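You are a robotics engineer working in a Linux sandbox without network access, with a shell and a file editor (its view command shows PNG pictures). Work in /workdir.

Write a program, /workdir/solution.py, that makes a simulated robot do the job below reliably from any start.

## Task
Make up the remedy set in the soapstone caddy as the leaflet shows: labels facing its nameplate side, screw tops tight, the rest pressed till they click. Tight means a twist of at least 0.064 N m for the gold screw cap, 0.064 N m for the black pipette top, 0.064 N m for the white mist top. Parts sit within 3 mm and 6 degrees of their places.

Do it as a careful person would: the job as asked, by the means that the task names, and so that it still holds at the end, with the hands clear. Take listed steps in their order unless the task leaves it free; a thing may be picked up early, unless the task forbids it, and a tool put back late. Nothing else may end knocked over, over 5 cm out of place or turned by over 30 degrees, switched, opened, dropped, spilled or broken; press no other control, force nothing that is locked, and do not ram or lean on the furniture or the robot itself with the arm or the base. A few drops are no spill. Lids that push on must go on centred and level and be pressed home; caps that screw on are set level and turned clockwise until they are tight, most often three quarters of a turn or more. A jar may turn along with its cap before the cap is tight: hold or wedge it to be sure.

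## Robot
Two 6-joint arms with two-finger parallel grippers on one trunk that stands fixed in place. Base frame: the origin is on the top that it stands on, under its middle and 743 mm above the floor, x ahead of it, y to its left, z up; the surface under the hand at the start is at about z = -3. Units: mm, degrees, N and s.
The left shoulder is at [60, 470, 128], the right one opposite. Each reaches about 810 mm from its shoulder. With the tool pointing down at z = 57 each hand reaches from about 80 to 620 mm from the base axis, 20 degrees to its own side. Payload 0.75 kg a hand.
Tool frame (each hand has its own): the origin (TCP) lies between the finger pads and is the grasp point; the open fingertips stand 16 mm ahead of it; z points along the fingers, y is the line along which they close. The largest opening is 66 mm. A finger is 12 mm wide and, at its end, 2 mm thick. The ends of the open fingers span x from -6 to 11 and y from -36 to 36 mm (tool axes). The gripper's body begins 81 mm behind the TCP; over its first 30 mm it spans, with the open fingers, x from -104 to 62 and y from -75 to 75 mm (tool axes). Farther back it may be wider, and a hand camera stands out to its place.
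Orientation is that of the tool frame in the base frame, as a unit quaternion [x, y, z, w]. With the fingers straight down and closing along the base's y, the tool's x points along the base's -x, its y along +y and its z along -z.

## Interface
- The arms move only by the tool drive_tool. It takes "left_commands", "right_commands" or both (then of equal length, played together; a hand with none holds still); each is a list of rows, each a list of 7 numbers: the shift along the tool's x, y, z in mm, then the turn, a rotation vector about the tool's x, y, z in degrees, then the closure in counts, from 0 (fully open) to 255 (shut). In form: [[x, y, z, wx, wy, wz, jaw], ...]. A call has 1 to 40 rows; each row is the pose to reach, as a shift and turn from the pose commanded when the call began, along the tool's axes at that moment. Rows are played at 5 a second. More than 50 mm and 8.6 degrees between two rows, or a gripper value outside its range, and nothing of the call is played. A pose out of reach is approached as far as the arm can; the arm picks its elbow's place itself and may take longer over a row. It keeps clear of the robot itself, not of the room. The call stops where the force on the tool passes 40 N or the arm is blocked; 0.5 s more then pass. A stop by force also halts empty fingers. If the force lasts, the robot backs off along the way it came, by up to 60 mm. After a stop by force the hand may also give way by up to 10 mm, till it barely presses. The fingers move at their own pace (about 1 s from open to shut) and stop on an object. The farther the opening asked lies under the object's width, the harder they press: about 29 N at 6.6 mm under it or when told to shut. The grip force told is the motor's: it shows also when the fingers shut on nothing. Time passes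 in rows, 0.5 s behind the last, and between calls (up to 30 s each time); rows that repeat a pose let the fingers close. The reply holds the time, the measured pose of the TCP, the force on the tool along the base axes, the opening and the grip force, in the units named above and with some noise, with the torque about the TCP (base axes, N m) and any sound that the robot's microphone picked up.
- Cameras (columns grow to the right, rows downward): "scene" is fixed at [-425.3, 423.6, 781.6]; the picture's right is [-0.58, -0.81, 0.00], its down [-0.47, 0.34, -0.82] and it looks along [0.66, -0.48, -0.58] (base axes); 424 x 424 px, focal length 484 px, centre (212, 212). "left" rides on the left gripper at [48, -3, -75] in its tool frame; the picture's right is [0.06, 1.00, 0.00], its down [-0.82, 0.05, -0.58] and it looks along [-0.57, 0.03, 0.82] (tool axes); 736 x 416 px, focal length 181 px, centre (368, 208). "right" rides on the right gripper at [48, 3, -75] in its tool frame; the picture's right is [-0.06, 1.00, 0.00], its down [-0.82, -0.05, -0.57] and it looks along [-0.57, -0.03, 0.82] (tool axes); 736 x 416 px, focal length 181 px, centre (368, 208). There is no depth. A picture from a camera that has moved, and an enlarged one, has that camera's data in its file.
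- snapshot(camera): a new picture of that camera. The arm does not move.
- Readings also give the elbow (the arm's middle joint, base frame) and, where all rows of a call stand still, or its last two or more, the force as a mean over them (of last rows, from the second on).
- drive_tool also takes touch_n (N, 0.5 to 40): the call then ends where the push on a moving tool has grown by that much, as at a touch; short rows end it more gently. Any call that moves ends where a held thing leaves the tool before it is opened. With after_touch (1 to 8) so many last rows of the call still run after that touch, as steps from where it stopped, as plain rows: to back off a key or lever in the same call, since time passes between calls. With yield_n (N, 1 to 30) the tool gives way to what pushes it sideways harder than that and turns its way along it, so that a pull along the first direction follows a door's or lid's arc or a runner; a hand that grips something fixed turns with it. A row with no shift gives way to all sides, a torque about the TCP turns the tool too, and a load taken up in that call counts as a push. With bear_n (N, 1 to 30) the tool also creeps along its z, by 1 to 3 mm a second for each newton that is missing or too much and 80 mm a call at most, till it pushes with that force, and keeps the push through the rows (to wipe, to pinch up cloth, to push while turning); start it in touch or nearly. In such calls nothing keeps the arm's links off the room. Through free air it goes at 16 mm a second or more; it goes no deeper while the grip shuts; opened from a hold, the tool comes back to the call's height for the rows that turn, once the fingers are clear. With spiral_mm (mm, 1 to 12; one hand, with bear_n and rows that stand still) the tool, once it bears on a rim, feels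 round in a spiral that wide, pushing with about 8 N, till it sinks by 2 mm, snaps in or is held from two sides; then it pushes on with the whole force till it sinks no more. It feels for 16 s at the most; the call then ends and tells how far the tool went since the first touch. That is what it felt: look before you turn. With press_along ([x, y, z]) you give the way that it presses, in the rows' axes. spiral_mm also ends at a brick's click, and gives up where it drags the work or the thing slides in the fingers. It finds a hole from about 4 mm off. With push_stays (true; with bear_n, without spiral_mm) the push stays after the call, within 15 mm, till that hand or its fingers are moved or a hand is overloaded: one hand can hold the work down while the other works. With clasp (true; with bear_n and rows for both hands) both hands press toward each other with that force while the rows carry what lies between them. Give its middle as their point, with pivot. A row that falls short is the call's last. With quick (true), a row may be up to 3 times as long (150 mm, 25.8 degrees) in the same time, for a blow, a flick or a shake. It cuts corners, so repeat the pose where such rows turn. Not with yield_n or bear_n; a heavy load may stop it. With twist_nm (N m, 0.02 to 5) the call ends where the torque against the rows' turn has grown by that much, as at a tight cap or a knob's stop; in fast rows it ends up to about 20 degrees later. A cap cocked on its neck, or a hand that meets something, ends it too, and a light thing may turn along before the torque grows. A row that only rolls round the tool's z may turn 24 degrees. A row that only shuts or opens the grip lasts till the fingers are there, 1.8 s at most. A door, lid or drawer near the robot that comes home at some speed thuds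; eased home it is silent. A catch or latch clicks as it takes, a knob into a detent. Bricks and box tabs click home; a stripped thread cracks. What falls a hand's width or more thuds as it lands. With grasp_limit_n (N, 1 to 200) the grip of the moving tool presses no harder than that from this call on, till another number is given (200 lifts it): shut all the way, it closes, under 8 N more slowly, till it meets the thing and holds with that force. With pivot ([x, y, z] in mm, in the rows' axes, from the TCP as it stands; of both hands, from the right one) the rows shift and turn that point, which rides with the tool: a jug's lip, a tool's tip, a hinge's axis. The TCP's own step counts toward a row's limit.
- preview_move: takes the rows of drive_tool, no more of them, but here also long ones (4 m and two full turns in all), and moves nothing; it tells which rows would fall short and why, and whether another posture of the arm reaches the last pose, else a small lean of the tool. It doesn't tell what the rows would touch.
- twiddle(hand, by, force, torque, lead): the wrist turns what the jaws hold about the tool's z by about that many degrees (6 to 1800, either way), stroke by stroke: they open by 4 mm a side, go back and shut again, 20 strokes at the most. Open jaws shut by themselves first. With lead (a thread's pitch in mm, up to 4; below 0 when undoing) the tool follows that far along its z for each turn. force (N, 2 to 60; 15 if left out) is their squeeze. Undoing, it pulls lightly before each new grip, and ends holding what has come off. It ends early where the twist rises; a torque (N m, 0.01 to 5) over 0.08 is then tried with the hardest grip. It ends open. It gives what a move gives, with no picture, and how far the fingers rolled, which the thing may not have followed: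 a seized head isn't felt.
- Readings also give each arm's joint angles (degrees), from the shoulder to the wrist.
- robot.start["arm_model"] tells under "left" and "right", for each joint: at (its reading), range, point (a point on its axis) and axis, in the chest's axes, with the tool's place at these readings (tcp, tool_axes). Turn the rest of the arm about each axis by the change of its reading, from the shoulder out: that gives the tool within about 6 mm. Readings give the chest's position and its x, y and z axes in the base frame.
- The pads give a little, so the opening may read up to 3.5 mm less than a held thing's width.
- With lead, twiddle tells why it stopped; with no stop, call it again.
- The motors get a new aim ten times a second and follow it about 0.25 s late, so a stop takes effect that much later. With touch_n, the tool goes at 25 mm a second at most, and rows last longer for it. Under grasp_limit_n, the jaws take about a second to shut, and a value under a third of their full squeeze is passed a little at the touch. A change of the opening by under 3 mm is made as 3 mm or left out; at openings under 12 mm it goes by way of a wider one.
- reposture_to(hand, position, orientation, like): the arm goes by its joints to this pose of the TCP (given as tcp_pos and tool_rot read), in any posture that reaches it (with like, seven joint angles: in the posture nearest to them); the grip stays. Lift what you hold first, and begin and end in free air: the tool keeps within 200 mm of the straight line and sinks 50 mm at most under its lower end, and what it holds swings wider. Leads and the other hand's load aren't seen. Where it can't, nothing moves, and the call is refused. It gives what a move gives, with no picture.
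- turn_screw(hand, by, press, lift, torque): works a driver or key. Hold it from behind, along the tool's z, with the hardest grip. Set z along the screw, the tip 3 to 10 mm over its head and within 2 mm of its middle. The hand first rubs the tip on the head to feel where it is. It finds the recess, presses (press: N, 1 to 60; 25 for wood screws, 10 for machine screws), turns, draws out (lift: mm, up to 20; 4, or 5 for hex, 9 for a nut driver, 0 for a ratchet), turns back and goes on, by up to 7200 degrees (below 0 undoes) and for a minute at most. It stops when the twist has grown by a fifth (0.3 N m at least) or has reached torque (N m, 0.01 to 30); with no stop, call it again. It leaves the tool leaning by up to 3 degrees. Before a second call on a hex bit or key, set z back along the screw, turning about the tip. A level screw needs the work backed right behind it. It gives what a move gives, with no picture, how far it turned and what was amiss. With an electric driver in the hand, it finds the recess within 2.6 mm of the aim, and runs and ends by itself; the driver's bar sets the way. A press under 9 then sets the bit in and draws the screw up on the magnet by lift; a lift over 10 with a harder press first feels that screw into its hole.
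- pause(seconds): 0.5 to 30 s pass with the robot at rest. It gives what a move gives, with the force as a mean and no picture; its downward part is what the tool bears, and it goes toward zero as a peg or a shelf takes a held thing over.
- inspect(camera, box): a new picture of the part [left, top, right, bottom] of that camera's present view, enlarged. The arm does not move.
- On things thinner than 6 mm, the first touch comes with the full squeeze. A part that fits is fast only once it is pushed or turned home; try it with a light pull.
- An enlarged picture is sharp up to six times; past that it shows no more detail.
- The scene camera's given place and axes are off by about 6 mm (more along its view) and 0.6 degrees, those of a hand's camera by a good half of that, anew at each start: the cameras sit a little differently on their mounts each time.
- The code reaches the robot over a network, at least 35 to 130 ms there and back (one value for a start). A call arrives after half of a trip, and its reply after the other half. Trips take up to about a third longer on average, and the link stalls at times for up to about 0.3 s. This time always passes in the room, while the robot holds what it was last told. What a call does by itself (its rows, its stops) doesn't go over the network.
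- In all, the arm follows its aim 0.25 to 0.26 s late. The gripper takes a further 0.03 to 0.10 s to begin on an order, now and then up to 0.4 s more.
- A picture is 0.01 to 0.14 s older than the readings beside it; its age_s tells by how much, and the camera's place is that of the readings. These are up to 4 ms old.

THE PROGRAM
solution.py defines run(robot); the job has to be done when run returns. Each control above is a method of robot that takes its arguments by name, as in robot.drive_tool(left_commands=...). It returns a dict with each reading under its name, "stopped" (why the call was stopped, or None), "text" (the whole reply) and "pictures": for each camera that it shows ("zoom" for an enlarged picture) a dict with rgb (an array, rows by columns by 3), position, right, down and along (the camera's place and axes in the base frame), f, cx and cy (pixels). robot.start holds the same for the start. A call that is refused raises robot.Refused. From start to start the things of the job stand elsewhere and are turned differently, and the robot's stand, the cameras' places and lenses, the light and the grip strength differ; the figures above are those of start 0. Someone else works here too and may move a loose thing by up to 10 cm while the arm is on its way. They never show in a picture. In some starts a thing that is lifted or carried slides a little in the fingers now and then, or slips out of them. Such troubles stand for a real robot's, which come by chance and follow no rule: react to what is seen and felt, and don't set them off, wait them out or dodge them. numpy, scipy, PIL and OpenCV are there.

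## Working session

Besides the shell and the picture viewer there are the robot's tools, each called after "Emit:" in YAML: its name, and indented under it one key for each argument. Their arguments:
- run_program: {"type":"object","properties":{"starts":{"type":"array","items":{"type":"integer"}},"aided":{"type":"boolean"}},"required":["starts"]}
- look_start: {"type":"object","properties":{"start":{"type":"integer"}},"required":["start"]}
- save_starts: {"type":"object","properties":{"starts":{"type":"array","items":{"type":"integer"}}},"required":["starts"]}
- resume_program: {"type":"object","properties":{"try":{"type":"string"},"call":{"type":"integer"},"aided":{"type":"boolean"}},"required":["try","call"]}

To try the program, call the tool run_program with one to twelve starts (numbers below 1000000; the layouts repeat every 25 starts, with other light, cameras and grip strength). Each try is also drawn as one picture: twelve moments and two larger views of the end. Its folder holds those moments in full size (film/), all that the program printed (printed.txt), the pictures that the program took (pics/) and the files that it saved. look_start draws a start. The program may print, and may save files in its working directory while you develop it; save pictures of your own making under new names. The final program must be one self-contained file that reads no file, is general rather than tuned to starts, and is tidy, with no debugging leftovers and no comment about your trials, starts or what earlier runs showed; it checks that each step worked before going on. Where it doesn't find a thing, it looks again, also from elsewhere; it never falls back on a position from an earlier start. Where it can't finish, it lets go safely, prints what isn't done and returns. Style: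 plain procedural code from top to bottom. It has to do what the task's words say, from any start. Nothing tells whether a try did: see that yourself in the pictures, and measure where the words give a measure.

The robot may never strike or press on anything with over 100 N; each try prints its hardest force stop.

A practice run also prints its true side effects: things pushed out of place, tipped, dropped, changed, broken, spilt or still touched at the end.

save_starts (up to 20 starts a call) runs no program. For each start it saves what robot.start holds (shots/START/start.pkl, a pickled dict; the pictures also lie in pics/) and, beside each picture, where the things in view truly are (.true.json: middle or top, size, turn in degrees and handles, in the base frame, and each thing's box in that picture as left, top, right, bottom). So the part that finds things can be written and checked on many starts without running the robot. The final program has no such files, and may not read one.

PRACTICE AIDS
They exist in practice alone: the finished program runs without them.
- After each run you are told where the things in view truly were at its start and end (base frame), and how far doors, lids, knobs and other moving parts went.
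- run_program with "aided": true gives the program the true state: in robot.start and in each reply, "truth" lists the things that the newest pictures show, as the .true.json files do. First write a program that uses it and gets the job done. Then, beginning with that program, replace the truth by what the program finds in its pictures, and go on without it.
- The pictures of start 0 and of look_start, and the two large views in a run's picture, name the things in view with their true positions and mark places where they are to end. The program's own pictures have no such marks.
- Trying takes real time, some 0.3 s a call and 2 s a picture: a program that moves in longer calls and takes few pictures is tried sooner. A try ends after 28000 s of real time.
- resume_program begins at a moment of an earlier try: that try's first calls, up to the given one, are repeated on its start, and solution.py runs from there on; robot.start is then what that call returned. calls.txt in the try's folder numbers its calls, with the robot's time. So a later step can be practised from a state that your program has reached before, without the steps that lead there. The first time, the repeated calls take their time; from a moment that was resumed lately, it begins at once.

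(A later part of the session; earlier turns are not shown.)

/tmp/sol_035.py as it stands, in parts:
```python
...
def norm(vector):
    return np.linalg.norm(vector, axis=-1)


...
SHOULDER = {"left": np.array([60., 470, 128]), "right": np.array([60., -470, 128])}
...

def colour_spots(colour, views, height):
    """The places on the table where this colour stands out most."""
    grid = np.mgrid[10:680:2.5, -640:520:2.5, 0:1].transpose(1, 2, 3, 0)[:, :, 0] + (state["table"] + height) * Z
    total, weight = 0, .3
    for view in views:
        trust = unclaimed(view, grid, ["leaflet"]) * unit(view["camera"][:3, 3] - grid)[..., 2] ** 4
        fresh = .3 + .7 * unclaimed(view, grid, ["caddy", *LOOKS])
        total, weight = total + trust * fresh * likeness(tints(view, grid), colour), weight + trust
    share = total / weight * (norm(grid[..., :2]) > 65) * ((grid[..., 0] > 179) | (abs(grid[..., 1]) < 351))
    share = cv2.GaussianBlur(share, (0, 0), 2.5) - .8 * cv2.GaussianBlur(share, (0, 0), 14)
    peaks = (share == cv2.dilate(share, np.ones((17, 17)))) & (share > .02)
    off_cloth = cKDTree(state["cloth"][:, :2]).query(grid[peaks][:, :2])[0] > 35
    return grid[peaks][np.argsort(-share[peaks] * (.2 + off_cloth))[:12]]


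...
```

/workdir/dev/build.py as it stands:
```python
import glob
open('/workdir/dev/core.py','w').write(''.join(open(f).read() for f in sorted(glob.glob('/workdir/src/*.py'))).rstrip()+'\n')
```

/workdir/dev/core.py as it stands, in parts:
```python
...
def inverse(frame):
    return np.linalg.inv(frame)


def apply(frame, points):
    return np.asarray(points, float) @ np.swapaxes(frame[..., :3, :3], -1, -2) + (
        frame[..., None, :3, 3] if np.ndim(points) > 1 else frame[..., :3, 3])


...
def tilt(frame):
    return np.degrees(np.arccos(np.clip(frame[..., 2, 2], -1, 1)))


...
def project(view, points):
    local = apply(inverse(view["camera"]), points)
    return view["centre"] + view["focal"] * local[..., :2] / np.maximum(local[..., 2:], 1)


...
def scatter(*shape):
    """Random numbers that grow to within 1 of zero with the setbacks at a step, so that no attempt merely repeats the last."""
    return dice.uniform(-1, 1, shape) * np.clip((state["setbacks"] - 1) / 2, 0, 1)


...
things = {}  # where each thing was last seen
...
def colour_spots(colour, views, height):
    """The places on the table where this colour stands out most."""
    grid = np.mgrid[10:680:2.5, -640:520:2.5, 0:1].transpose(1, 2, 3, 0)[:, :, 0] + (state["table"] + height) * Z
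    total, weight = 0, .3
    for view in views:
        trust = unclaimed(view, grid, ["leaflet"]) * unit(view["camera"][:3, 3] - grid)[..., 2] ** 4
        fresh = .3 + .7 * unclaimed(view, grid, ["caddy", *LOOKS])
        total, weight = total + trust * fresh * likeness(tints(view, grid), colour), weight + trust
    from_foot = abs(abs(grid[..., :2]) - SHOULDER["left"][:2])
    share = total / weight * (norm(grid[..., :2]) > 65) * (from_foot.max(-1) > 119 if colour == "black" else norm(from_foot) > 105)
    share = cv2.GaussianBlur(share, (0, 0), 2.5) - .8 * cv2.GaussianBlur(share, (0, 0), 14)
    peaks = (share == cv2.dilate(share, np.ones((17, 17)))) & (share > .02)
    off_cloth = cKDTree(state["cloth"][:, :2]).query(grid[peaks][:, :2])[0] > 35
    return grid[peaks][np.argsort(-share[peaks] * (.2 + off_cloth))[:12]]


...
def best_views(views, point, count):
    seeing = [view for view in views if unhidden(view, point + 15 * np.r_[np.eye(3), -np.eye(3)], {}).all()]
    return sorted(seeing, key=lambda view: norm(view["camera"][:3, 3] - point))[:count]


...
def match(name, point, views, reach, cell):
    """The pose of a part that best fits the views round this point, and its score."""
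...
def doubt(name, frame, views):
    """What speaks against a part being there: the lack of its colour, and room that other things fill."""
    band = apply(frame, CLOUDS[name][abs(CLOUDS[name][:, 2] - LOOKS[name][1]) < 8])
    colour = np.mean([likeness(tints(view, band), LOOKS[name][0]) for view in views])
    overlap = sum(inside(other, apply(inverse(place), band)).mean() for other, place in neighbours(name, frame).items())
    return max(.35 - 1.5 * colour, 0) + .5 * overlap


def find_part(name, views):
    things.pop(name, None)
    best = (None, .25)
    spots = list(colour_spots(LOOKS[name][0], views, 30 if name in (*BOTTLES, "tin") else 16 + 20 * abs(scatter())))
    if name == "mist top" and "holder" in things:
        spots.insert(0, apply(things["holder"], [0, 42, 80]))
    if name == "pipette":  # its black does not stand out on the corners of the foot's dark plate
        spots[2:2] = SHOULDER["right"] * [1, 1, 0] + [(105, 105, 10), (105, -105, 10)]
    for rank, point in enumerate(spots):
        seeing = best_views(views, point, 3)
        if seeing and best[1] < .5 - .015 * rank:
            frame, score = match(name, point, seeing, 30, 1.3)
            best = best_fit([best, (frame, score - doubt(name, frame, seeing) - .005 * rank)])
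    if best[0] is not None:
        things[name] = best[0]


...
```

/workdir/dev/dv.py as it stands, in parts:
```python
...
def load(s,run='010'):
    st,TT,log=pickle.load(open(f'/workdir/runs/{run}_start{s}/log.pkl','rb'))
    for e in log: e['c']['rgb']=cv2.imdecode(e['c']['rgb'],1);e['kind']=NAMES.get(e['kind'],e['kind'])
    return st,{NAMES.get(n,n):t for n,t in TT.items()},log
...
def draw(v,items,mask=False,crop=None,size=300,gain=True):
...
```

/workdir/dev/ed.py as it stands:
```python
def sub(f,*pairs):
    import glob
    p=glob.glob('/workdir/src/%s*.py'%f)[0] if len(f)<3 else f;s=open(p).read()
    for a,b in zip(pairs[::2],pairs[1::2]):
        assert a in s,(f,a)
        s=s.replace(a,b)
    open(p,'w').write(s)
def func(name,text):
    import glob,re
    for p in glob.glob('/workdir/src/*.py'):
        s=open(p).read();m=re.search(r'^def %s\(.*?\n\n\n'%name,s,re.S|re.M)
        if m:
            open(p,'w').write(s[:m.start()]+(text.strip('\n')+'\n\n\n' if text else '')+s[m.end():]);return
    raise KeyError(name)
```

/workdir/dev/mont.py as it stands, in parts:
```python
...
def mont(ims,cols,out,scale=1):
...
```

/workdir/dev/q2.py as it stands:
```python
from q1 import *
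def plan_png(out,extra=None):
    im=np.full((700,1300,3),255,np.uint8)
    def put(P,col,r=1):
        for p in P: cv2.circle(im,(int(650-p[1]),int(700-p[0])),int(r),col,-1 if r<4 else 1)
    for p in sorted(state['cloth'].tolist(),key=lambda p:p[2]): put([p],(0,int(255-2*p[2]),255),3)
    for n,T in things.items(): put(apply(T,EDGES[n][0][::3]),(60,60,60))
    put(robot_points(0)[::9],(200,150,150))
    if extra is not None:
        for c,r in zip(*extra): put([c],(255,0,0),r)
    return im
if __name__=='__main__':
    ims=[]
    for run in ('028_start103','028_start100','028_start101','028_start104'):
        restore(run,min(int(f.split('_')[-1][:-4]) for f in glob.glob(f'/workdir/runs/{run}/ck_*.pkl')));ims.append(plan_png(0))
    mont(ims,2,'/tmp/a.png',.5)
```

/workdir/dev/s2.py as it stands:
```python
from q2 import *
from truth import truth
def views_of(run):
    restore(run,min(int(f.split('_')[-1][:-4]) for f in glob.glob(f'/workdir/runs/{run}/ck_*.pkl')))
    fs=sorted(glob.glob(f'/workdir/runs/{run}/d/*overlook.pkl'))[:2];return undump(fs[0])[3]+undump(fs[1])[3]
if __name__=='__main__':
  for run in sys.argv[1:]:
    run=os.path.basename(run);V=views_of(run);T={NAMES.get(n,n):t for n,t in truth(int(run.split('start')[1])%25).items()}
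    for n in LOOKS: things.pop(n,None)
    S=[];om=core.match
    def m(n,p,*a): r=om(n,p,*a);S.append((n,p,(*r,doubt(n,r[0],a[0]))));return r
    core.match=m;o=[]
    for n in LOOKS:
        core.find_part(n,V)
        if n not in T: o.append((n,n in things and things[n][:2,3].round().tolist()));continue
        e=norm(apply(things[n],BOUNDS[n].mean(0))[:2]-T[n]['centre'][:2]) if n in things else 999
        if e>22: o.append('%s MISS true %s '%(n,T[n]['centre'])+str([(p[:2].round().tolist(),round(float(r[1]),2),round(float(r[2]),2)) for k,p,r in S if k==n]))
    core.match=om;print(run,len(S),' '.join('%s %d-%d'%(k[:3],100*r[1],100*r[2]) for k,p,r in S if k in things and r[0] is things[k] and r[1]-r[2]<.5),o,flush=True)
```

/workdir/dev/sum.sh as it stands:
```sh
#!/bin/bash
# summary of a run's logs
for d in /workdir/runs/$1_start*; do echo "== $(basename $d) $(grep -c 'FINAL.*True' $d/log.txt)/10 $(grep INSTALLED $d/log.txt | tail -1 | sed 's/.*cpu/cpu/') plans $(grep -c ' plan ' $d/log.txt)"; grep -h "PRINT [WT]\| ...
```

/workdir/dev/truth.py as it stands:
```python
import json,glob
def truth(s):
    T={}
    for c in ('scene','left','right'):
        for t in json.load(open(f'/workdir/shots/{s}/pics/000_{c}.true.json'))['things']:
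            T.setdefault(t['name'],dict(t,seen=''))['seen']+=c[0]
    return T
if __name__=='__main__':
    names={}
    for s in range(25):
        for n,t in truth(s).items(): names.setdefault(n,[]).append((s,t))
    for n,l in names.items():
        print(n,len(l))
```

```bash
tail -n +11 /tmp/bash_jobs.1000/4d1e1eb4a6ef/stdout | cut -c1-250; cd /workdir/dev; cat > /tmp/t5.py <<'EOF'
import sys; sys.path.insert(0,'/workdir/dev')
from s2 import *
V=views_of('036_start109')
for n in ('pipette','mist top','roller'): things.pop(n,None)
od=cv2.dilate;S=[]
def d(a,k): S.append(a);return od(a,k)
cv2.dilate=d
for h in (16,33): print(colour_spots('black',V,h)[:,:2].round().tolist())
mont([cv2.cvtColor(np.uint8(np.clip(s*900+60,0,255)),cv2.COLOR_GRAY2BGR) for s in S],2,'/workdir/v/a.jpg',1.3)
EOF
python3 /tmp/t5.py
```

```text
037_start113 25 dus 47-0 gol 45-0 mis 42-0 rol 45-0 []
037_start115 13  []
037_start117 18 gre 46-0 tin 49-2 mis 42-0 []
037_start118 28 red 44-0 mis 44-0 rol 33-0 ['roller MISS true [499.0, -392.0, 2.0] [([495.0, -388.0], 0.33, 0.0), ([480.0, 178.0], 0.34, 0.0), ([595.0, 192.0], 0.29, 0.0), ([555.0, -225.0], 0.37, 0.34), ([352.0, 368.0], 0.29, 0.34), ([425.0, -360.0],
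037_start119 26 gol 42-0 mis 41-0 rol 38-0 []
037_start120 24 mis 39-0 rol 38-0 []
037_start122 27 gol 42-0 mis 42-0 rol 38-0 []
037_start123 19 red 49-0 mis 44-0 rol 43-0 []
036_start100 27 blu 48-0 gre 46-0 tin 47-0 gol 46-0 pip 47-0 mis 44-0 rol 42-0 [('roller', [195.0, -461.0])]
036_start103 23 blu 44-0 gre 48-0 red 48-0 tin 41-0 gol 47-0 mis 48-0 rol 47-0 []
036_start105 24 tin 48-0 gol 46-0 mis 46-0 rol 35-0 []
036_start107 21 mis 40-0 rol 44-0 []
036_start108 17 gre 48-0 mis 45-0 rol 48-0 []
036_start109 32 blu 45-0 gre 42-0 red 48-0 tin 45-0 rol 46-0 []
036_start110 27 blu 49-0 red 48-0 dus 46-0 lid 47-0 tin 52-6 mis 41-0 rol 42-0 []
[[492.0, 130.0], [562.0, 70.0], [355.0, 10.0], [525.0, 98.0], [382.0, -368.0], [310.0, -102.0], [332.0, -48.0], [640.0, -268.0], [310.0, -318.0], [420.0, -375.0], [252.0, -195.0], [638.0, 152.0]]
[[22.0, -342.0], [348.0, 10.0], [552.0, 88.0], [305.0, -102.0], [298.0, -290.0], [325.0, -48.0], [518.0, 115.0], [492.0, 135.0], [622.0, -278.0], [380.0, -372.0], [78.0, -345.0], [80.0, 345.0]]
```

View /workdir/v/a.jpg

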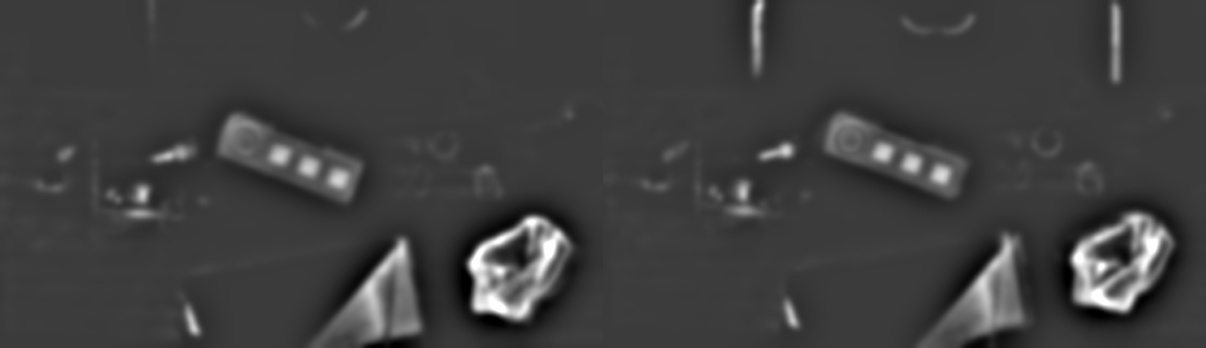

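```bash
cd /workdir/dev; cat > /tmp/t6.py <<'EOF'
import sys; sys.path.insert(0,'/workdir/dev')
from s2 import *
ims=[]
for run,p in (('036_start109',[520,100,20]),('037_start118',[490,178,10])):
    V=views_of(run);v=best_views(V,np.array(p,float),3)[0];im=np.uint8(np.clip(v['rgb'][:,:,::-1]*1.2,0,255)).copy()
    cv2.circle(im,tuple(int(a) for a in project(v,np.array(p,float))),12,(0,255,0),1)
    for u in project(v,state['cloth']): cv2.circle(im,tuple(int(a) for a in u),1,(255,255,0),-1)
    ims.append(cv2.resize(im,None,fx=.72,fy=.72))
things.pop('roller');p=np.array([495,-388,10.]);S=best_views(V,p,3);T,s=match('roller',p,S,30,1.3);print(s,T[:3,3],tilt(T))
ims.append(np.hstack([draw(v,[('roller',T)],crop=2.5,size=176) for v in S]))
mont(ims,3,'/workdir/v/a.jpg',1)
EOF
python3 /tmp/t6.py; grep "refine \['roller\|find roller" ../runs/037_start118/log.txt; python3 - <<'EOF'
import glob,json,collections
c=collections.defaultdict(set)
for f in glob.glob('/workdir/shots/*/pics/*.true.json'):
    d=json.load(open(f));d=d if isinstance(d,list) else d.get('things',d)
    for t in d: c[t['name']].add(f.split('/')[3])
print({k:len(v) for k,v in c.items()})
EOF
```

```text
0.32281465012348254 [ 495.25 -392.46   -6.09] 9.70351369259082
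124   find roller [ 495.3 -391.2   -5.8] t5.4
433   refine ['roller'] 0.58 [ 495.6 -390.4    4.8] t88.9 true ([499.0, -392.0, 2.0], 167.0, 90)
{'soapstone caddy': 25, 'blue square bottle': 25, 'green square bottle': 25, 'red square bottle': 25, 'open balm tin': 25, 'roller ball insert': 23, 'gold screw cap': 25, 'black pipette top': 25, 'white mist top': 25, 'red dust cap': 25, 'orange tin lid': 25, 'bottle board': 25, 'leaflet': 24, 'cap holder': 25, 'purple cloth': 22, 'yellow t-shirt': 13}
```

View /workdir/v/a.jpg

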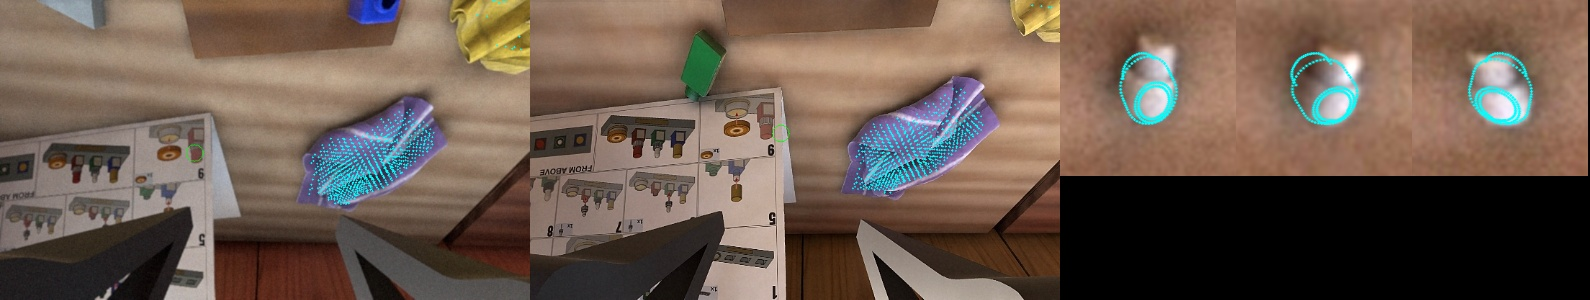

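```bash
cd /workdir/dev; pkill -f s2.py; python3 - <<'EOF'
from ed import *
sub('g_','''    share = cv2.GaussianBlur(share, (0, 0), 2.5)''','''    from_leaflet = apply(inverse(things["leaflet"]), grid)
    share *= (abs(from_leaflet[..., 0]) > 222) | (from_leaflet[..., 2] > -10)
    share = cv2.GaussianBlur(share, (0, 0), 2.5)''',
'score - doubt(name, frame, seeing) - .005 * rank)','score - doubt(name, frame, seeing) - .01 * rank + .1 * scatter())')
EOF
python3 build.py; export OMP_NUM_THREADS=1 OPENBLAS_NUM_THREADS=1; (python3 s2.py ../runs/036_start109 ../runs/034_start106 ../runs/037_start139 > /tmp/s2a.txt 2>&1 &) ; timeout 480 python3 s2.py ../runs/037_start118 ../runs/028_start103 ../runs/036_start121 | cut -c1-700; sleep 15; cut -c1-700 /tmp/s2a.txt
```

```text
037_start118 28 red 44-0 mis 44-0 rol 32-0 []
028_start103 33 blu 43-0 gre 48-0 red 49-0 tin 45-0 gol 38-0 mis 46-0 rol 41-0 []
036_start121 15 rol 45-0 []
036_start109 29 blu 45-0 gre 42-0 red 48-0 tin 45-0 rol 46-0 []
034_start106 42 blu 48-0 gre 47-0 red 42-0 dus 49-0 tin 49-0 gol 48-0 pip 42-0 mis 34-0 rol 40-0 ['gold cap MISS true [348.0, -442.0, 16.0] [([348.0, -445.0], 0.37, 0.0), ([370.0, -360.0], 0.55, 0.37), ([365.0, -288.0], 0.28, 0.31), ([678.0, 518.0], 0.23, 0.0), ([678.0, 192.0], 0.48, 0.0)]']
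```

```bash
cd /workdir/dev; python3 - <<'EOF'
from ed import *
sub('g_','''    from_foot = abs(abs(grid[..., :2]) - SHOULDER["left"][:2])
    share = total / weight * (norm(grid[..., :2]) > 65) * (from_foot.max(-1) > 119 if colour == "black" else norm(from_foot) > 105)
    from_leaflet = apply(inverse(things["leaflet"]), grid)
    share *= (abs(from_leaflet[..., 0]) > 222) | (from_leaflet[..., 2] > -10)
''','''    share = total / weight * open_ground(grid, colour)
''','''def colour_spots(''','''def open_ground(grid, colour):
    """Which places lie in reach, and neither under the leaflet nor under the robot. Black is not sought on the feet's dark plates."""
    from_foot, from_leaflet = abs(abs(grid[..., :2]) - SHOULDER["left"][:2]), apply(inverse(things["leaflet"]), grid)
    off_robot = (norm(grid[..., :2]) > 65) & (from_foot.max(-1) > 119 if colour == "black" else norm(from_foot) > 105)
    return off_robot & (norm(from_foot) < 655) & ((abs(from_leaflet[..., 0]) > 222) | (from_leaflet[..., 2] > -10))


def colour_spots(''')
EOF
python3 build.py; python3 s2.py ../runs/034_start106 | cut -c1-600; python3 fake.py ../runs/036_start121
```

```text
034_start106 46 blu 48-0 gre 47-0 red 42-0 dus 49-0 tin 49-0 gol 47-0 pip 42-0 mis 34-0 rol 40-0 ['gold cap MISS true [348.0, -442.0, 16.0] [([348.0, -445.0], 0.37, 0.0), ([370.0, -360.0], 0.55, 0.37), ([365.0, -288.0], 0.28, 0.31), ([650.0, 230.0], 0.3, 0.0), ([678.0, 518.0], 0.23, 0.0), ([662.0, -542.0], 0.2, 0.07), ([222.0, -148.0], 0.39, 0.18), ([678.0, 258.0], 0.22, 0.0), ([648.0, 382.0], 0.47, 0.0)]']
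036_start121 |blue l0/0 |gree l40/50 |red  l14/15 |tin l~0/0 r0/0 |roll r~4/4 l39/49 |gold r30/59 |pipe r44/45 |mist r0/0 |dust r24/65 |lid r0/0
```

Emit:
run_program:
  starts: [119,142,145,134,126,129,131,136]
  aided: true

```text
start 119: the program ran to its end; ended at 1576 s after 1117 calls; force stops 0; side effects: none; picture: runs/038_start119/film.png
truly, at the start (base frame, mm): soapstone caddy middle [273.0, -87.0, 10.0], turned -98.0 degrees; blue square bottle middle [350.0, 290.0, 35.0], turned -87.0 degrees; green square bottle middle [262.0, 317.0, 35.0], turned 130.0 degrees; red square bottle middle [390.0, 58.0, 27.0], turned -137.0 degrees; open balm tin middle [273.0, 217.0, 13.0], turned -87.0 degrees; roller ball insert middle [370.0, -158.0, 1.0], turned -62.0 degrees; gold screw cap middle [69.0, -248.0, 6.0], turned -66.0 degrees; black pipette top middle [315.0, -486.0, 10.0], turned -15.0 degrees; white mist top middle [326.0, -350.0, 52.0], turned -93.0 degrees; red dust cap middle [160.0, -375.0, 6.0], turned -110.0 degrees; orange tin lid middle [56.0, -339.0, -1.0], turned -110.0 degrees; leaflet middle [536.0, -108.0, 126.0], turned -91.0 degrees; bottle board middle [313.0, 219.0, -3.0], turned -87.0 degrees; cap holder middle [284.0, -348.0, 24.0], turned -93.0 degrees
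truly, at the end (base frame, mm): soapstone caddy middle [273.0, -88.0, 10.0], turned -98.0 degrees; blue square bottle middle [287.0, 7.0, 38.0], turned -101.0 degrees; green square bottle middle [278.0, -52.0, 38.0], turned -101.0 degrees; red square bottle middle [270.0, -111.0, 38.0], turned -100.0 degrees; open balm tin middle [259.0, -179.0, 33.0], turned 130.0 degrees; roller ball insert middle [287.0, 7.0, 75.0], turned 176.0 degrees; gold screw cap middle [287.0, 7.0, 74.0], turned 22.0 degrees; black pipette top middle [278.0, -52.0, 57.0], turned 4.0 degrees; white mist top middle [270.0, -111.0, 54.0], turned 150.0 degrees; red dust cap middle [270.0, -111.0, 88.0], turned 39.0 degrees; orange tin lid middle [259.0, -179.0, 43.0], turned 105.0 degrees; yellow t-shirt middle [320.0, 477.0, 28.0], its own corners (two of the hem, then the upper outer ends) [[259.0, 477.0, -5.0], [317.0, 480.0, -5.0], [350.0, 382.0, -6.0], [280.0, 549.0, -6.0]], the middle of its top edge [403.0, 459.0, -5.0], 19% lying open; cap holder middle [284.0, -348.0, 24.0], turned -93.0 degrees; bottle board middle [313.0, 219.0, -3.0], turned -87.0 degrees; purple cloth middle [541.0, 326.0, 11.0], its own corners [[572.0, 365.0, -4.0], [607.0, 240.0, -6.0], [530.0, 351.0, 34.0], [504.0, 428.0, -6.0]], 27% lying open

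start 142: the program ran to its end; ended at 1631 s after 1147 calls; force stops 0; side effects: none; picture: runs/038_start142/film.png
truly, at the start (base frame, mm): soapstone caddy middle [326.0, -92.0, 9.0], turned -93.0 degrees; blue square bottle middle [373.0, 275.0, 33.0], turned -95.0 degrees; green square bottle middle [426.0, 64.0, 25.0], turned -113.0 degrees; red square bottle middle [487.0, 200.0, 25.0], turned -121.0 degrees; open balm tin middle [287.0, 213.0, 12.0], turned -95.0 degrees; roller ball insert middle [243.0, -178.0, 0.0], turned 24.0 degrees; gold screw cap middle [238.0, -507.0, 4.0], turned -126.0 degrees; black pipette top middle [188.0, -406.0, 9.0], turned 55.0 degrees; white mist top middle [338.0, -352.0, 51.0], turned -93.0 degrees; red dust cap middle [487.0, -335.0, 5.0], turned 172.0 degrees; orange tin lid middle [221.0, -247.0, 3.0], turned -76.0 degrees; yellow t-shirt middle [338.0, 474.0, 26.0], its own corners (two of the hem, then the upper outer ends) [[277.0, 475.0, -6.0], [335.0, 477.0, -7.0], [367.0, 379.0, -7.0], [299.0, 547.0, -7.0]], the middle of its top edge [421.0, 455.0, -7.0], 19% lying open; purple cloth middle [558.0, 323.0, 10.0], its own corners [[590.0, 360.0, -6.0], [623.0, 236.0, -7.0], [548.0, 347.0, 32.0], [522.0, 424.0, -8.0]], 27% lying open; cap holder middle [297.0, -350.0, 23.0], turned -93.0 degrees; bottle board middle [327.0, 209.0, -4.0], turned -95.0 degrees
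truly, at the end (base frame, mm): soapstone caddy middle [325.0, -92.0, 9.0], turned -93.0 degrees; blue square bottle middle [331.0, 4.0, 36.0], turned -95.0 degrees; green square bottle middle [327.0, -56.0, 36.0], turned -95.0 degrees; red square bottle middle [324.0, -116.0, 36.0], turned -95.0 degrees; open balm tin middle [320.0, -184.0, 32.0], turned 3.0 degrees; gold screw cap middle [331.0, 4.0, 73.0], turned -99.0 degrees; black pipette top middle [327.0, -56.0, 55.0], turned -9.0 degrees; white mist top middle [324.0, -116.0, 53.0], turned 131.0 degrees; red dust cap middle [324.0, -116.0, 86.0], turned 101.0 degrees; orange tin lid middle [320.0, -184.0, 41.0], turned 28.0 degrees; yellow t-shirt middle [338.0, 474.0, 26.0], its own corners (two of the hem, then the upper outer ends) [[277.0, 475.0, -6.0], [335.0, 477.0, -7.0], [367.0, 379.0, -7.0], [299.0, 547.0, -7.0]], the middle of its top edge [421.0, 455.0, -7.0], 19% lying open; cap holder middle [297.0, -350.0, 23.0], turned -93.0 degrees; bottle board middle [327.0, 209.0, -4.0], turned -95.0 degrees; purple cloth middle [558.0, 323.0, 10.0], its own corners [[590.0, 360.0, -6.0], [623.0, 236.0, -7.0], [548.0, 347.0, 32.0], [522.0, 424.0, -8.0]], 27% lying open

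start 145: the program ran to its end; ended at 1522 s after 1146 calls; force stops 0; side effects: none; picture: runs/038_start145/film.png
truly, at the start (base frame, mm): soapstone caddy middle [313.0, -150.0, 11.0], turned -94.0 degrees; blue square bottle middle [369.0, 214.0, 35.0], turned -92.0 degrees; green square bottle middle [416.0, -35.0, 27.0], turned 64.0 degrees; red square bottle middle [417.0, 283.0, 27.0], turned 105.0 degrees; open balm tin middle [287.0, 147.0, 14.0], turned -92.0 degrees; roller ball insert middle [207.0, -512.0, 1.0], turned -140.0 degrees; gold screw cap middle [395.0, -215.0, 6.0], turned -111.0 degrees; black pipette top middle [427.0, -469.0, 11.0], turned 139.0 degrees; white mist top middle [351.0, -415.0, 53.0], turned -92.0 degrees; red dust cap middle [108.0, -155.0, 7.0], turned 139.0 degrees; orange tin lid middle [84.0, -258.0, 0.0], turned 0.0 degrees; bottle board middle [327.0, 146.0, -2.0], turned -92.0 degrees; leaflet middle [567.0, -111.0, 126.0], turned -94.0 degrees; cap holder middle [309.0, -414.0, 25.0], turned -92.0 degrees; purple cloth middle [556.0, 264.0, 12.0], its own corners [[587.0, 302.0, -4.0], [624.0, 179.0, -6.0], [546.0, 288.0, 34.0], [518.0, 365.0, -6.0]], 27% lying open
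truly, at the end (base frame, mm): soapstone caddy middle [313.0, -150.0, 11.0], turned -94.0 degrees; blue square bottle middle [319.0, -55.0, 38.0], turned -96.0 degrees; green square bottle middle [315.0, -114.0, 38.0], turned -96.0 degrees; red square bottle middle [312.0, -174.0, 38.0], turned -95.0 degrees; open balm tin middle [308.0, -242.0, 34.0], turned 15.0 degrees; gold screw cap middle [319.0, -55.0, 75.0], turned 9.0 degrees; black pipette top middle [315.0, -114.0, 57.0], turned 8.0 degrees; white mist top middle [312.0, -174.0, 55.0], turned 10.0 degrees; red dust cap middle [312.0, -174.0, 88.0], turned 72.0 degrees; orange tin lid middle [308.0, -242.0, 43.0], turned -28.0 degrees; yellow t-shirt middle [334.0, 411.0, 28.0], its own corners (two of the hem, then the upper outer ends) [[273.0, 410.0, -5.0], [330.0, 414.0, -5.0], [365.0, 316.0, -5.0], [293.0, 482.0, -5.0]], the middle of its top edge [416.0, 394.0, -5.0], 19% lying open; cap holder middle [308.0, -414.0, 25.0], turned -92.0 degrees; bottle board middle [327.0, 146.0, -2.0], turned -92.0 degrees; purple cloth middle [556.0, 264.0, 12.0], its own corners [[587.0, 302.0, -4.0], [624.0, 179.0, -6.0], [546.0, 288.0, 34.0], [518.0, 365.0, -6.0]], 27% lying open

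start 134: the program ran to its end; ended at 1882 s after 1436 calls; force stops 1, the hardest at 40 N; side effects: none; picture: runs/038_start134/film.png
truly, at the start (base frame, mm): soapstone caddy middle [310.0, -79.0, 15.0], turned -110.0 degrees; blue square bottle middle [347.0, 294.0, 40.0], turned -83.0 degrees; green square bottle middle [316.0, 155.0, 40.0], turned 157.0 degrees; red square bottle middle [183.0, 268.0, 13.0], turned 114.0 degrees; open balm tin middle [277.0, 215.0, 18.0], turned -83.0 degrees; roller ball insert middle [306.0, -518.0, 6.0], turned -13.0 degrees; gold screw cap middle [358.0, -537.0, 11.0], turned -81.0 degrees; black pipette top middle [301.0, -295.0, 31.0], turned 102.0 degrees; white mist top middle [394.0, -341.0, 57.0], turned -89.0 degrees; red dust cap middle [232.0, -440.0, 11.0], turned 95.0 degrees; orange tin lid middle [314.0, -277.0, 12.0], turned -89.0 degrees; yellow t-shirt middle [294.0, 480.0, 33.0], its own corners (two of the hem, then the upper outer ends) [[233.0, 473.0, 0.0], [290.0, 482.0, 0.0], [333.0, 389.0, -1.0], [246.0, 547.0, -1.0]], the middle of its top edge [378.0, 470.0, 0.0], 19% lying open; purple cloth middle [529.0, 354.0, 16.0], its own corners [[556.0, 395.0, 1.0], [604.0, 275.0, -1.0], [516.0, 377.0, 39.0], [482.0, 451.0, -1.0]], 27% lying open; bottle board middle [317.0, 220.0, 2.0], turned -83.0 degrees; cap holder middle [352.0, -342.0, 29.0], turned -89.0 degrees
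truly, at the end (base frame, mm): soapstone caddy middle [310.0, -79.0, 15.0], turned -110.0 degrees; blue square bottle middle [343.0, 11.0, 43.0], turned -113.0 degrees; green square bottle middle [322.0, -45.0, 43.0], turned -112.0 degrees; red square bottle middle [301.0, -102.0, 43.0], turned -113.0 degrees; open balm tin middle [278.0, -166.0, 38.0], turned -50.0 degrees; gold screw cap middle [343.0, 11.0, 79.0], turned 5.0 degrees; black pipette top middle [322.0, -45.0, 62.0], turned -23.0 degrees; white mist top middle [301.0, -102.0, 59.0], turned 179.0 degrees; red dust cap middle [301.0, -102.0, 93.0], turned 34.0 degrees; orange tin lid middle [278.0, -166.0, 48.0], turned -179.0 degrees; yellow t-shirt middle [294.0, 480.0, 33.0], its own corners (two of the hem, then the upper outer ends) [[233.0, 473.0, 0.0], [290.0, 482.0, 0.0], [333.0, 389.0, -1.0], [246.0, 547.0, -1.0]], the middle of its top edge [378.0, 470.0, 0.0], 19% lying open; cap holder middle [352.0, -342.0, 29.0], turned -90.0 degrees; bottle board middle [317.0, 220.0, 2.0], turned -83.0 degrees; purple cloth middle [529.0, 354.0, 16.0], its own corners [[556.0, 395.0, 1.0], [604.0, 275.0, -1.0], [516.0, 377.0, 39.0], [482.0, 451.0, -1.0]], 27% lying open

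start 126: the program ran to its end; ended at 1532 s after 1121 calls; force stops 0; side effects: none; picture: runs/038_start126/film.png
truly, at the start (base frame, mm): soapstone caddy middle [321.0, -105.0, 14.0], turned -92.0 degrees; blue square bottle middle [395.0, 239.0, 38.0], turned -92.0 degrees; green square bottle middle [515.0, 190.0, 30.0], turned -135.0 degrees; red square bottle middle [318.0, 239.0, 38.0], turned 161.0 degrees; open balm tin middle [313.0, 171.0, 17.0], turned -92.0 degrees; roller ball insert middle [340.0, -530.0, 4.0], turned -100.0 degrees; gold screw cap middle [545.0, -493.0, 9.0], turned -54.0 degrees; black pipette top middle [440.0, -217.0, 13.0], turned -158.0 degrees; white mist top middle [398.0, -374.0, 56.0], turned -90.0 degrees; red dust cap middle [362.0, -483.0, 18.0], turned -96.0 degrees; orange tin lid middle [300.0, -410.0, 11.0], turned -136.0 degrees; bottle board middle [353.0, 170.0, 1.0], turned -92.0 degrees; cap holder middle [356.0, -374.0, 28.0], turned -90.0 degrees; leaflet middle [617.0, -63.0, 129.0], turned -87.0 degrees
truly, at the end (base frame, mm): soapstone caddy middle [321.0, -105.0, 14.0], turned -92.0 degrees; blue square bottle middle [323.0, -9.0, 41.0], turned -94.0 degrees; green square bottle middle [322.0, -69.0, 41.0], turned -94.0 degrees; red square bottle middle [320.0, -130.0, 41.0], turned -93.0 degrees; open balm tin middle [319.0, -197.0, 37.0], turned -108.0 degrees; gold screw cap middle [323.0, -9.0, 78.0], turned 104.0 degrees; black pipette top middle [322.0, -69.0, 60.0], turned 13.0 degrees; white mist top middle [320.0, -130.0, 58.0], turned -137.0 degrees; red dust cap middle [320.0, -130.0, 91.0], turned -117.0 degrees; orange tin lid middle [319.0, -197.0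, 46.0], turned -154.0 degrees; yellow t-shirt middle [349.0, 451.0, 31.0], its own corners (two of the hem, then the upper outer ends) [[288.0, 448.0, -2.0], [345.0, 454.0, -2.0], [383.0, 358.0, -2.0], [305.0, 521.0, -2.0]], the middle of its top edge [432.0, 437.0, -2.0], 19% lying open; cap holder middle [355.0, -375.0, 28.0], turned -90.0 degrees; bottle board middle [353.0, 170.0, 1.0], turned -92.0 degrees; purple cloth middle [577.0, 313.0, 15.0], its own corners [[606.0, 352.0, -1.0], [647.0, 230.0, -3.0], [565.0, 337.0, 37.0], [535.0, 412.0, -3.0]], 27% lying open

start 129: the program ran to its end; ended at 1435 s after 1075 calls; force stops 0; side effects: none; picture: runs/038_start129/film.png
truly, at the start (base frame, mm): soapstone caddy middle [366.0, -79.0, 10.0], turned -82.0 degrees; blue square bottle middle [390.0, 295.0, 34.0], turned -79.0 degrees; green square bottle middle [420.0, 358.0, 26.0], turned -74.0 degrees; red square bottle middle [444.0, 72.0, 8.0], turned -77.0 degrees; open balm tin middle [324.0, 211.0, 13.0], turned -79.0 degrees; roller ball insert middle [259.0, -193.0, 1.0], turned 130.0 degrees; gold screw cap middle [153.0, -116.0, 5.0], turned 57.0 degrees; black pipette top middle [460.0, -486.0, 5.0], turned -141.0 degrees; white mist top middle [408.0, -344.0, 52.0], turned -87.0 degrees; red dust cap middle [255.0, -509.0, 6.0], turned 153.0 degrees; orange tin lid middle [250.0, -113.0, -1.0], turned 149.0 degrees; bottle board middle [364.0, 219.0, -3.0], turned -79.0 degrees; cap holder middle [366.0, -347.0, 24.0], turned -87.0 degrees; leaflet middle [614.0, -53.0, 126.0], turned -96.0 degrees; purple cloth middle [568.0, 338.0, 11.0], its own corners [[597.0, 378.0, -5.0], [640.0, 257.0, -6.0], [556.0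, 362.0, 33.0], [524.0, 437.0, -7.0]], 27% lying open; yellow t-shirt middle [338.0, 473.0, 27.0], its own corners (two of the hem, then the upper outer ends) [[277.0, 469.0, -5.0], [334.0, 476.0, -6.0], [374.0, 380.0, -6.0], [293.0, 542.0, -6.0]], the middle of its top edge [421.0, 460.0, -6.0], 19% lying open
truly, at the end (base frame, mm): soapstone caddy middle [366.0, -79.0, 10.0], turned -82.0 degrees; blue square bottle middle [353.0, 16.0, 37.0], turned -84.0 degrees; green square bottle middle [361.0, -44.0, 37.0], turned -84.0 degrees; red square bottle middle [370.0, -103.0, 37.0], turned -84.0 degrees; open balm tin middle [379.0, -170.0, 33.0], turned 27.0 degrees; roller ball insert middle [353.0, 16.0, 74.0], turned 172.0 degrees; gold screw cap middle [353.0, 16.0, 74.0], turned -10.0 degrees; black pipette top middle [361.0, -44.0, 56.0], turned -8.0 degrees; white mist top middle [370.0, -103.0, 54.0], turned 170.0 degrees; red dust cap middle [370.0, -103.0, 87.0], turned 115.0 degrees; orange tin lid middle [379.0, -170.0, 42.0], turned -2.0 degrees; yellow t-shirt middle [338.0, 473.0, 27.0], its own corners (two of the hem, then the upper outer ends) [[277.0, 469.0, -5.0], [334.0, 476.0, -6.0], [374.0, 380.0, -6.0], [293.0, 542.0, -6.0]], the middle of its top edge [421.0, 460.0, -6.0], 19% lying open; cap holder middle [366.0, -347.0, 24.0], turned -87.0 degrees; bottle board middle [364.0, 219.0, -3.0], turned -79.0 degrees; purple cloth middle [568.0, 338.0, 11.0], its own corners [[597.0, 378.0, -5.0], [640.0, 257.0, -6.0], [556.0, 362.0, 33.0], [524.0, 437.0, -7.0]], 27% lying open

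start 131: the program ran to its end; ended at 1533 s after 1093 calls; force stops 0; side effects: none; picture: runs/038_start131/film.png
truly, at the start (base frame, mm): soapstone caddy middle [337.0, -99.0, 12.0], turned -78.0 degrees; blue square bottle middle [328.0, 271.0, 37.0], turned -82.0 degrees; green square bottle middle [345.0, 55.0, 27.0], turned 81.0 degrees; red square bottle middle [273.0, 337.0, 29.0], turned -131.0 degrees; open balm tin middle [258.0, 191.0, 15.0], turned -82.0 degrees; roller ball insert middle [187.0, -243.0, 3.0], turned 98.0 degrees; gold screw cap middle [348.0, -442.0, 16.0], turned 44.0 degrees; black pipette top middle [256.0, -168.0, 8.0], turned 1.0 degrees; white mist top middle [377.0, -358.0, 54.0], turned -86.0 degrees; red dust cap middle [308.0, -297.0, 16.0], turned -52.0 degrees; orange tin lid middle [203.0, -146.0, 1.0], turned 75.0 degrees; leaflet middle [558.0, -37.0, 128.0], turned -93.0 degrees; bottle board middle [298.0, 196.0, -1.0], turned -82.0 degrees; cap holder middle [335.0, -361.0, 26.0], turned -86.0 degrees; purple cloth middle [511.0, 339.0, 13.0], its own corners [[538.0, 380.0, -2.0], [587.0, 261.0, -4.0], [498.0, 362.0, 36.0], [462.0, 435.0, -4.0]], 27% lying open
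truly, at the end (base frame, mm): soapstone caddy middle [337.0, -99.0, 12.0], turned -78.0 degrees; blue square bottle middle [317.0, -5.0, 40.0], turned -81.0 degrees; green square bottle middle [330.0, -64.0, 40.0], turned -81.0 degrees; red square bottle middle [342.0, -123.0, 40.0], turned -80.0 degrees; open balm tin middle [356.0, -189.0, 35.0], turned -170.0 degrees; gold screw cap middle [317.0, -5.0, 76.0], turned 131.0 degrees; black pipette top middle [330.0, -64.0, 59.0], turned 84.0 degrees; white mist top middle [342.0, -123.0, 56.0], turned 11.0 degrees; red dust cap middle [342.0, -123.0, 90.0], turned 83.0 degrees; orange tin lid middle [356.0, -189.0, 45.0], turned -27.0 degrees; yellow t-shirt middle [274.0, 461.0, 30.0], its own corners (two of the hem, then the upper outer ends) [[214.0, 455.0, -3.0], [270.0, 464.0, -3.0], [315.0, 371.0, -4.0], [226.0, 529.0, -4.0]], the middle of its top edge [359.0, 453.0, -3.0], 19% lying open; cap holder middle [335.0, -361.0, 26.0], turned -86.0 degrees; bottle board middle [298.0, 196.0, -1.0], turned -82.0 degrees; purple cloth middle [511.0, 339.0, 13.0], its own corners [[538.0, 380.0, -2.0], [587.0, 261.0, -4.0], [498.0, 362.0, 36.0], [462.0, 435.0, -4.0]], 27% lying open

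start 136: the program ran to its end; ended at 1822 s after 1350 calls; force stops 0; side effects: none; picture: runs/038_start136/film.png
truly, at the start (base frame, mm): soapstone caddy middle [284.0, -56.0, 13.0], turned -98.0 degrees; blue square bottle middle [354.0, 316.0, 38.0], turned -93.0 degrees; green square bottle middle [285.0, 409.0, 16.0], turned 154.0 degrees; red square bottle middle [422.0, 200.0, 11.0], turned 126.0 degrees; open balm tin middle [270.0, 250.0, 16.0], turned -93.0 degrees; roller ball insert middle [483.0, -329.0, 4.0], turned -51.0 degrees; gold screw cap middle [516.0, -358.0, 9.0], turned 137.0 degrees; black pipette top middle [221.0, -418.0, 9.0], turned 120.0 degrees; white mist top middle [375.0, -324.0, 55.0], turned -88.0 degrees; red dust cap middle [385.0, -45.0, 9.0], turned 119.0 degrees; orange tin lid middle [209.0, -259.0, 2.0], turned 111.0 degrees; cap holder middle [333.0, -326.0, 27.0], turned -88.0 degrees; bottle board middle [310.0, 248.0, 0.0], turned -93.0 degrees; leaflet middle [598.0, -54.0, 129.0], turned -85.0 degrees; purple cloth middle [531.0, 368.0, 14.0], its own corners [[559.0, 409.0, -1.0], [604.0, 288.0, -3.0], [518.0, 392.0, 37.0], [485.0, 466.0, -3.0]], 27% lying open
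truly, at the end (base frame, mm): soapstone caddy middle [284.0, -56.0, 13.0], turned -98.0 degrees; blue square bottle middle [298.0, 39.0, 41.0], turned -100.0 degrees; green square bottle middle [289.0, -20.0, 41.0], turned -100.0 degrees; red square bottle middle [281.0, -80.0, 41.0], turned -99.0 degrees; open balm tin middle [271.0, -147.0, 36.0], turned -39.0 degrees; roller ball insert middle [298.0, 39.0, 78.0], turned 128.0 degrees; gold screw cap middle [298.0, 39.0, 77.0], turned 119.0 degrees; black pipette top middle [289.0, -20.0, 60.0], turned -25.0 degrees; white mist top middle [281.0, -80.0, 57.0], turned -167.0 degrees; red dust cap middle [281.0, -80.0, 91.0], turned -178.0 degrees; orange tin lid middle [271.0, -147.0, 46.0], turned 157.0 degrees; yellow t-shirt middle [299.0, 500.0, 28.0], its own corners (two of the hem, then the upper outer ends) [[237.0, 494.0, -2.0], [294.0, 502.0, -2.0], [335.0, 407.0, -3.0], [252.0, 567.0, -3.0]], the middle of its top edge [382.0, 488.0, -2.0], 19% lying open; cap holder middle [333.0, -326.0, 27.0], turned -88.0 degrees; bottle board middle [310.0, 248.0, 0.0], turned -93.0 degrees; purple cloth middle [531.0, 368.0, 14.0], its own corners [[559.0, 409.0, -1.0], [604.0, 288.0, -3.0], [518.0, 392.0, 37.0], [485.0, 466.0, -3.0]], 27% lying open
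```

```bash
cd /workdir; dev/sum.sh 038 8 | grep -v "made up"; grep -h "SEAT.* None" runs/038*/log.txt | head; for d in runs/038_*; do awk -v d=$d '$1>130 && $2=="find"{print substr(d,6), $0}' $d/log.txt | head -4; done
```

```text
== 038_start119 10/10 cpu 82 plans 11
== 038_start126 10/10 cpu 72 plans 13
== 038_start129 10/10 cpu 67 plans 11
== 038_start131 10/10 cpu 84 plans 11
== 038_start134 10/10 cpu 140 plans 15
142   reply drive_tool {'stopped': 'stopped in row 7 (left hand): the held thing left the tool; the commanded pose is now the measured one'}
142 PRINT With the blue bottle: stopped in row 7 (left hand): the held thing left the tool; the commanded pose is now the measured one
143   reply drive_tool {'stopped': 'stopped in row 16 (left hand): the force on the tool passed its limit at 40 N (the readings are from after the sto
143 PRINT With the blue bottle: stopped in row 16 (left hand): the force on the tool passed its limit at 40 N (the readings are from after the stop); 
333 PRINT With the tin: the tin is no longer where it was
434 PRINT With the roller: the roller has slid too far in the fingers
786 PRINT With the pipette: the pipette is not to be seen
850 PRINT With the pipette: the pipette is not to be seen
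== 038_start136 10/10 cpu 118 plans 14
285   reply drive_tool {'stopped': 'stopped in row 6 (left hand): the held thing left the tool; the commanded pose is now the measured one'}
285 PRINT With the green bottle: stopped in row 6 (left hand): the held thing left the tool; the commanded pose is now the measured one
343   reply drive_tool {'stopped': 'stopped in row 11 (left hand): the held thing left the tool; the commanded pose is now the measured one'}
343 PRINT With the green bottle: stopped in row 11 (left hand): the held thing left the tool; the commanded pose is now the measured one
== 038_start142 10/10 cpu 70 plans 13
== 038_start145 10/10 cpu 69 plans 13
038_start134 366   find tin [ 104.  -121.8   -1.2] t1.3
038_start134 786   find pipette None
038_start134 850   find pipette None
038_start134 914   find pipette [ 299.6 -297.    33.1] t90.6
038_start136 191   find green bottle [275.3 375.5  11.2] t80.1
038_start136 257   find green bottle [275.3 375.4  11.1] t81.1
038_start136 324   find green bottle [294.  345.2  22.1] t99.7
038_start136 382   find green bottle [323.4 233.3  18. ] t87.1
038_start145 318   find tin [337.6  79.9   1.5] t0.4
```

```bash
cd /workdir; awk '($1>=135 && $1<=185) || ($1>=420 && $1<=480)' runs/038_start134/log.txt | cut -c1-140 | grep -v "pv\|settle"; echo; awk '($1>=120 && $1<=440)' runs/038_start136/log.txt | grep "green\|jaw\|hold" | cut -c1-140; grep "tin" runs/038_start145/log.txt | head -5 | cut -c1-140; ls runs/038_start136/o | grep green | tr '\n' ' '
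```

```text
135 plan blue bottle left direct [347.   8.  10.] leans 0.0 0.0
138   fit approach 0.68 [ 0.4  0.9  0.2  0.1 -0.1 -0.3]
141   jaw 0 29.0 32.7 [353.8 293.5  56.2] t179.3
142   reply drive_tool {'stopped': 'stopped in row 7 (left hand): the held thing left the tool; the commanded pose is now the measured one'}
142 PRINT With the blue bottle: stopped in row 7 (left hand): the held thing left the tool; the commanded pose is now the measured one
143   reply drive_tool {'stopped': 'stopped in row 16 (left hand): the force on the tool passed its limit at 40 N (the readings are from aft
143 PRINT With the blue bottle: stopped in row 16 (left hand): the force on the tool passed its limit at 40 N (the readings are from after t
144   lower [ 5.7 -3.1 21.4 -1.5 -2.6 -0.1] [-4.4, 4.1, 31.2]
145   jaw 44 44.1 0.0 [359.8 291.4  78.3] t176.6
163   fit find_caddy 0.65 [-0.  -0.   0.2  0.  -0.   0. ]
173   refine ['blue bottle'] 0.64 [357.2 291.6  40.9] t0.3 true ([350.0, 295.0, 40.0], -81.0, 0)
174 plan blue bottle left direct [347.   8.  10.] leans 0.0 0.0
177   fit approach 0.64 [-0.3 -0.5  0.5  0.1 -0.2  0.3]
180   jaw 0 29.0 33.3 [356.7 288.1  55.8] t179.5
184   fit sight_caddy 0.61 [-0.1  0.2  0.   0.1 -0.1  0.1]
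423   refine ['roller'] 0.63 [ 302.4 -520.4    6.8] t88.9 true ([306.0, -518.0, 6.0], -13.0, 90)
424 plan roller right stage [226.  15.   7.] leans 1.0 0.0
427   fit approach 0.55 [-0.1 -0.2  0.1  0.   0.1  0.4]
430   jaw 0 13.6 33.5 [ 303.1 -520.    19. ] t178.4
434   hold roller 0.36 [ 0.3 -0.1  0.2 -0.   0.1 -0. ]
434 PRINT With the roller: the roller has slid too far in the fingers
438   lower [-0.3 -0.5  0.  -0.   0.  -0.3] [1.5, -0.8, 6.8]
439   jaw 29.2 29.4 0.1 [ 302.8 -520.5   19.2] t178.4
453   fit find_caddy 0.67 [-0.   0.   0.1  0.   0.  -0. ]
461   refine ['roller'] 0.63 [ 301.7 -517.6    6.9] t88.7 true ([305.0, -515.0, 6.0], 76.0, 90)
462 plan roller right direct [347.   8.  68.] leans 24.0 65.0
465   fit approach 0.52 [-0.2 -0.7  0.2  0.   0.1  0.4]
468   jaw 0 13.6 32.9 [ 297.7 -517.4   19.5] t156.3
472   fit sight_caddy 0.58 [-0.7  0.4  0.2 -0.  -0.1 -0.2]
475   hold roller 0.67 [ 1.3 -0.1 -1.9 -0.   0.8 -0.1]

124   find green bottle [275.3 375.7  10.6] t81.0
141   jaw 0 29.0 33.6 [360.3 309.1  53.4] t179.5
148   hold blue bottle 0.55 [-0.3 -0.1  0.  -0.4 -0.1  0. ]
154   jaw 44 44.0 0.1 [301.1  33.3  54.6] t179.9
163 CHECKPOINT green bottle
171   refine ['green bottle'] 0.39 [290.6 405.6  17.3] t82.5 true ([285.0, 409.0, 16.0], 154.0, 81)
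179   refine ['green bottle'] 0.43 [290.3 404.7  17.6] t80.9 true ([285.0, 409.0, 16.0], 154.0, 81)
191   find green bottle [275.3 375.5  11.2] t80.1
199   refine ['green bottle'] 0.38 [290.4 405.6  17.3] t82.8 true ([285.0, 409.0, 16.0], 154.0, 81)
207   refine ['green bottle'] 0.44 [290.4 404.7  17.9] t81.0 true ([285.0, 409.0, 16.0], 154.0, 81)
257   find green bottle [275.3 375.4  11.1] t81.1
267   refine ['green bottle'] 0.41 [290.4 405.7  17.4] t82.6 true ([285.0, 409.0, 16.0], 154.0, 81)
275   refine ['green bottle'] 0.42 [290.1 404.6  17.8] t81.0 true ([285.0, 409.0, 16.0], 154.0, 81)
276 plan green bottle left stage [134. -51.  11.] leans 19.0 10.0
282   jaw 0 29.0 33.2 [287.6 399.5  21.3] t161.4
285 PRINT With the green bottle: stopped in row 6 (left hand): the held thing left the tool; the commanded pose is now the measured one
312   refine ['green bottle'] 0.18 [308.7 274.9  52.7] t41.7 true ([301.0, 381.0, 15.0], 161.0, 101)
324   find green bottle [294.  345.2  22.1] t99.7
332   refine ['green bottle'] 0.55 [305.4 376.7  16.1] t100.1 true ([301.0, 381.0, 15.0], 161.0, 101)
333 plan green bottle left stage [209.  54.  11.] leans 6.0 6.0
340   jaw 0 29.0 33.1 [303.5 373.3  20.8] t173.8
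343 PRINT With the green bottle: stopped in row 11 (left hand): the held thing left the tool; the commanded pose is now the measured one
370   refine ['green bottle'] 0.12 [343.8 209.9  33.5] t85.7 true ([305.0, 268.0, 19.0], -151.0, 90)
382   find green bottle [323.4 233.3  18. ] t87.1
390   refine ['green bottle'] 0.54 [308.1 262.8  20.4] t88.9 true ([305.0, 268.0, 19.0], -151.0, 90)
398   refine ['green bottle'] 0.55 [308.2 263.2  20.6] t89.2 true ([305.0, 268.0, 19.0], -151.0, 90)
399 plan green bottle left stage [194.  24.  11.] leans 1.0 0.0
407   jaw 0 29.0 33.0 [305.1 266.9  27.2] t179.3
411   hold green bottle 0.52 [-2.   0.3  1.6  1.   0.7 -0.6]
413   jaw 44 44.0 0.0 [163.7  -4.   17.7] t178.6
422   refine ['green bottle'] 0.61 [168.1   1.1  11.9] t90.6 true ([169.0, 4.0, 11.0], -44.0, 90)
430   refine ['green bottle'] 0.59 [168.2   1.2  11.7] t90.5 true ([169.0, 4.0, 11.0], -44.0, 90)
431 plan green bottle right direct [289. -25.   8.] leans 31.0 60.0
439   jaw 0 29.0 33.2 [159.9  -8.9  15.9] t149.1
124   find tin [286.2 148.5   1. ] t0.9
288 CHECKPOINT tin
298   refine ['tin'] 0.37 [286.9 149.   12.6] t0.2 true ([339.0, 79.0, 14.0], -91.0, 0)
306   refine ['tin'] 0.19 [284.4 147.4  15.2] t0.6 true ([339.0, 79.0, 14.0], -91.0, 0)
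318   find tin [337.6  79.9   1.5] t0.4
0171_refine_greenbottle.jpg 0179_refine_greenbottle.jpg 0199_refine_greenbottle.jpg 0207_refine_greenbottle.jpg 0267_refine_greenbottle.jpg 0275_refine_greenbottle.jpg 0312_refine_greenbottle.jpg 0332_refine_greenbottle.jpg 0370_refine_greenbottle.jpg 0390_refine_greenbottle.jpg 0398_refine_greenbottle.jpg 0422_refine_greenbottle.jpg 0430_refine_greenbottle.jpg 
```

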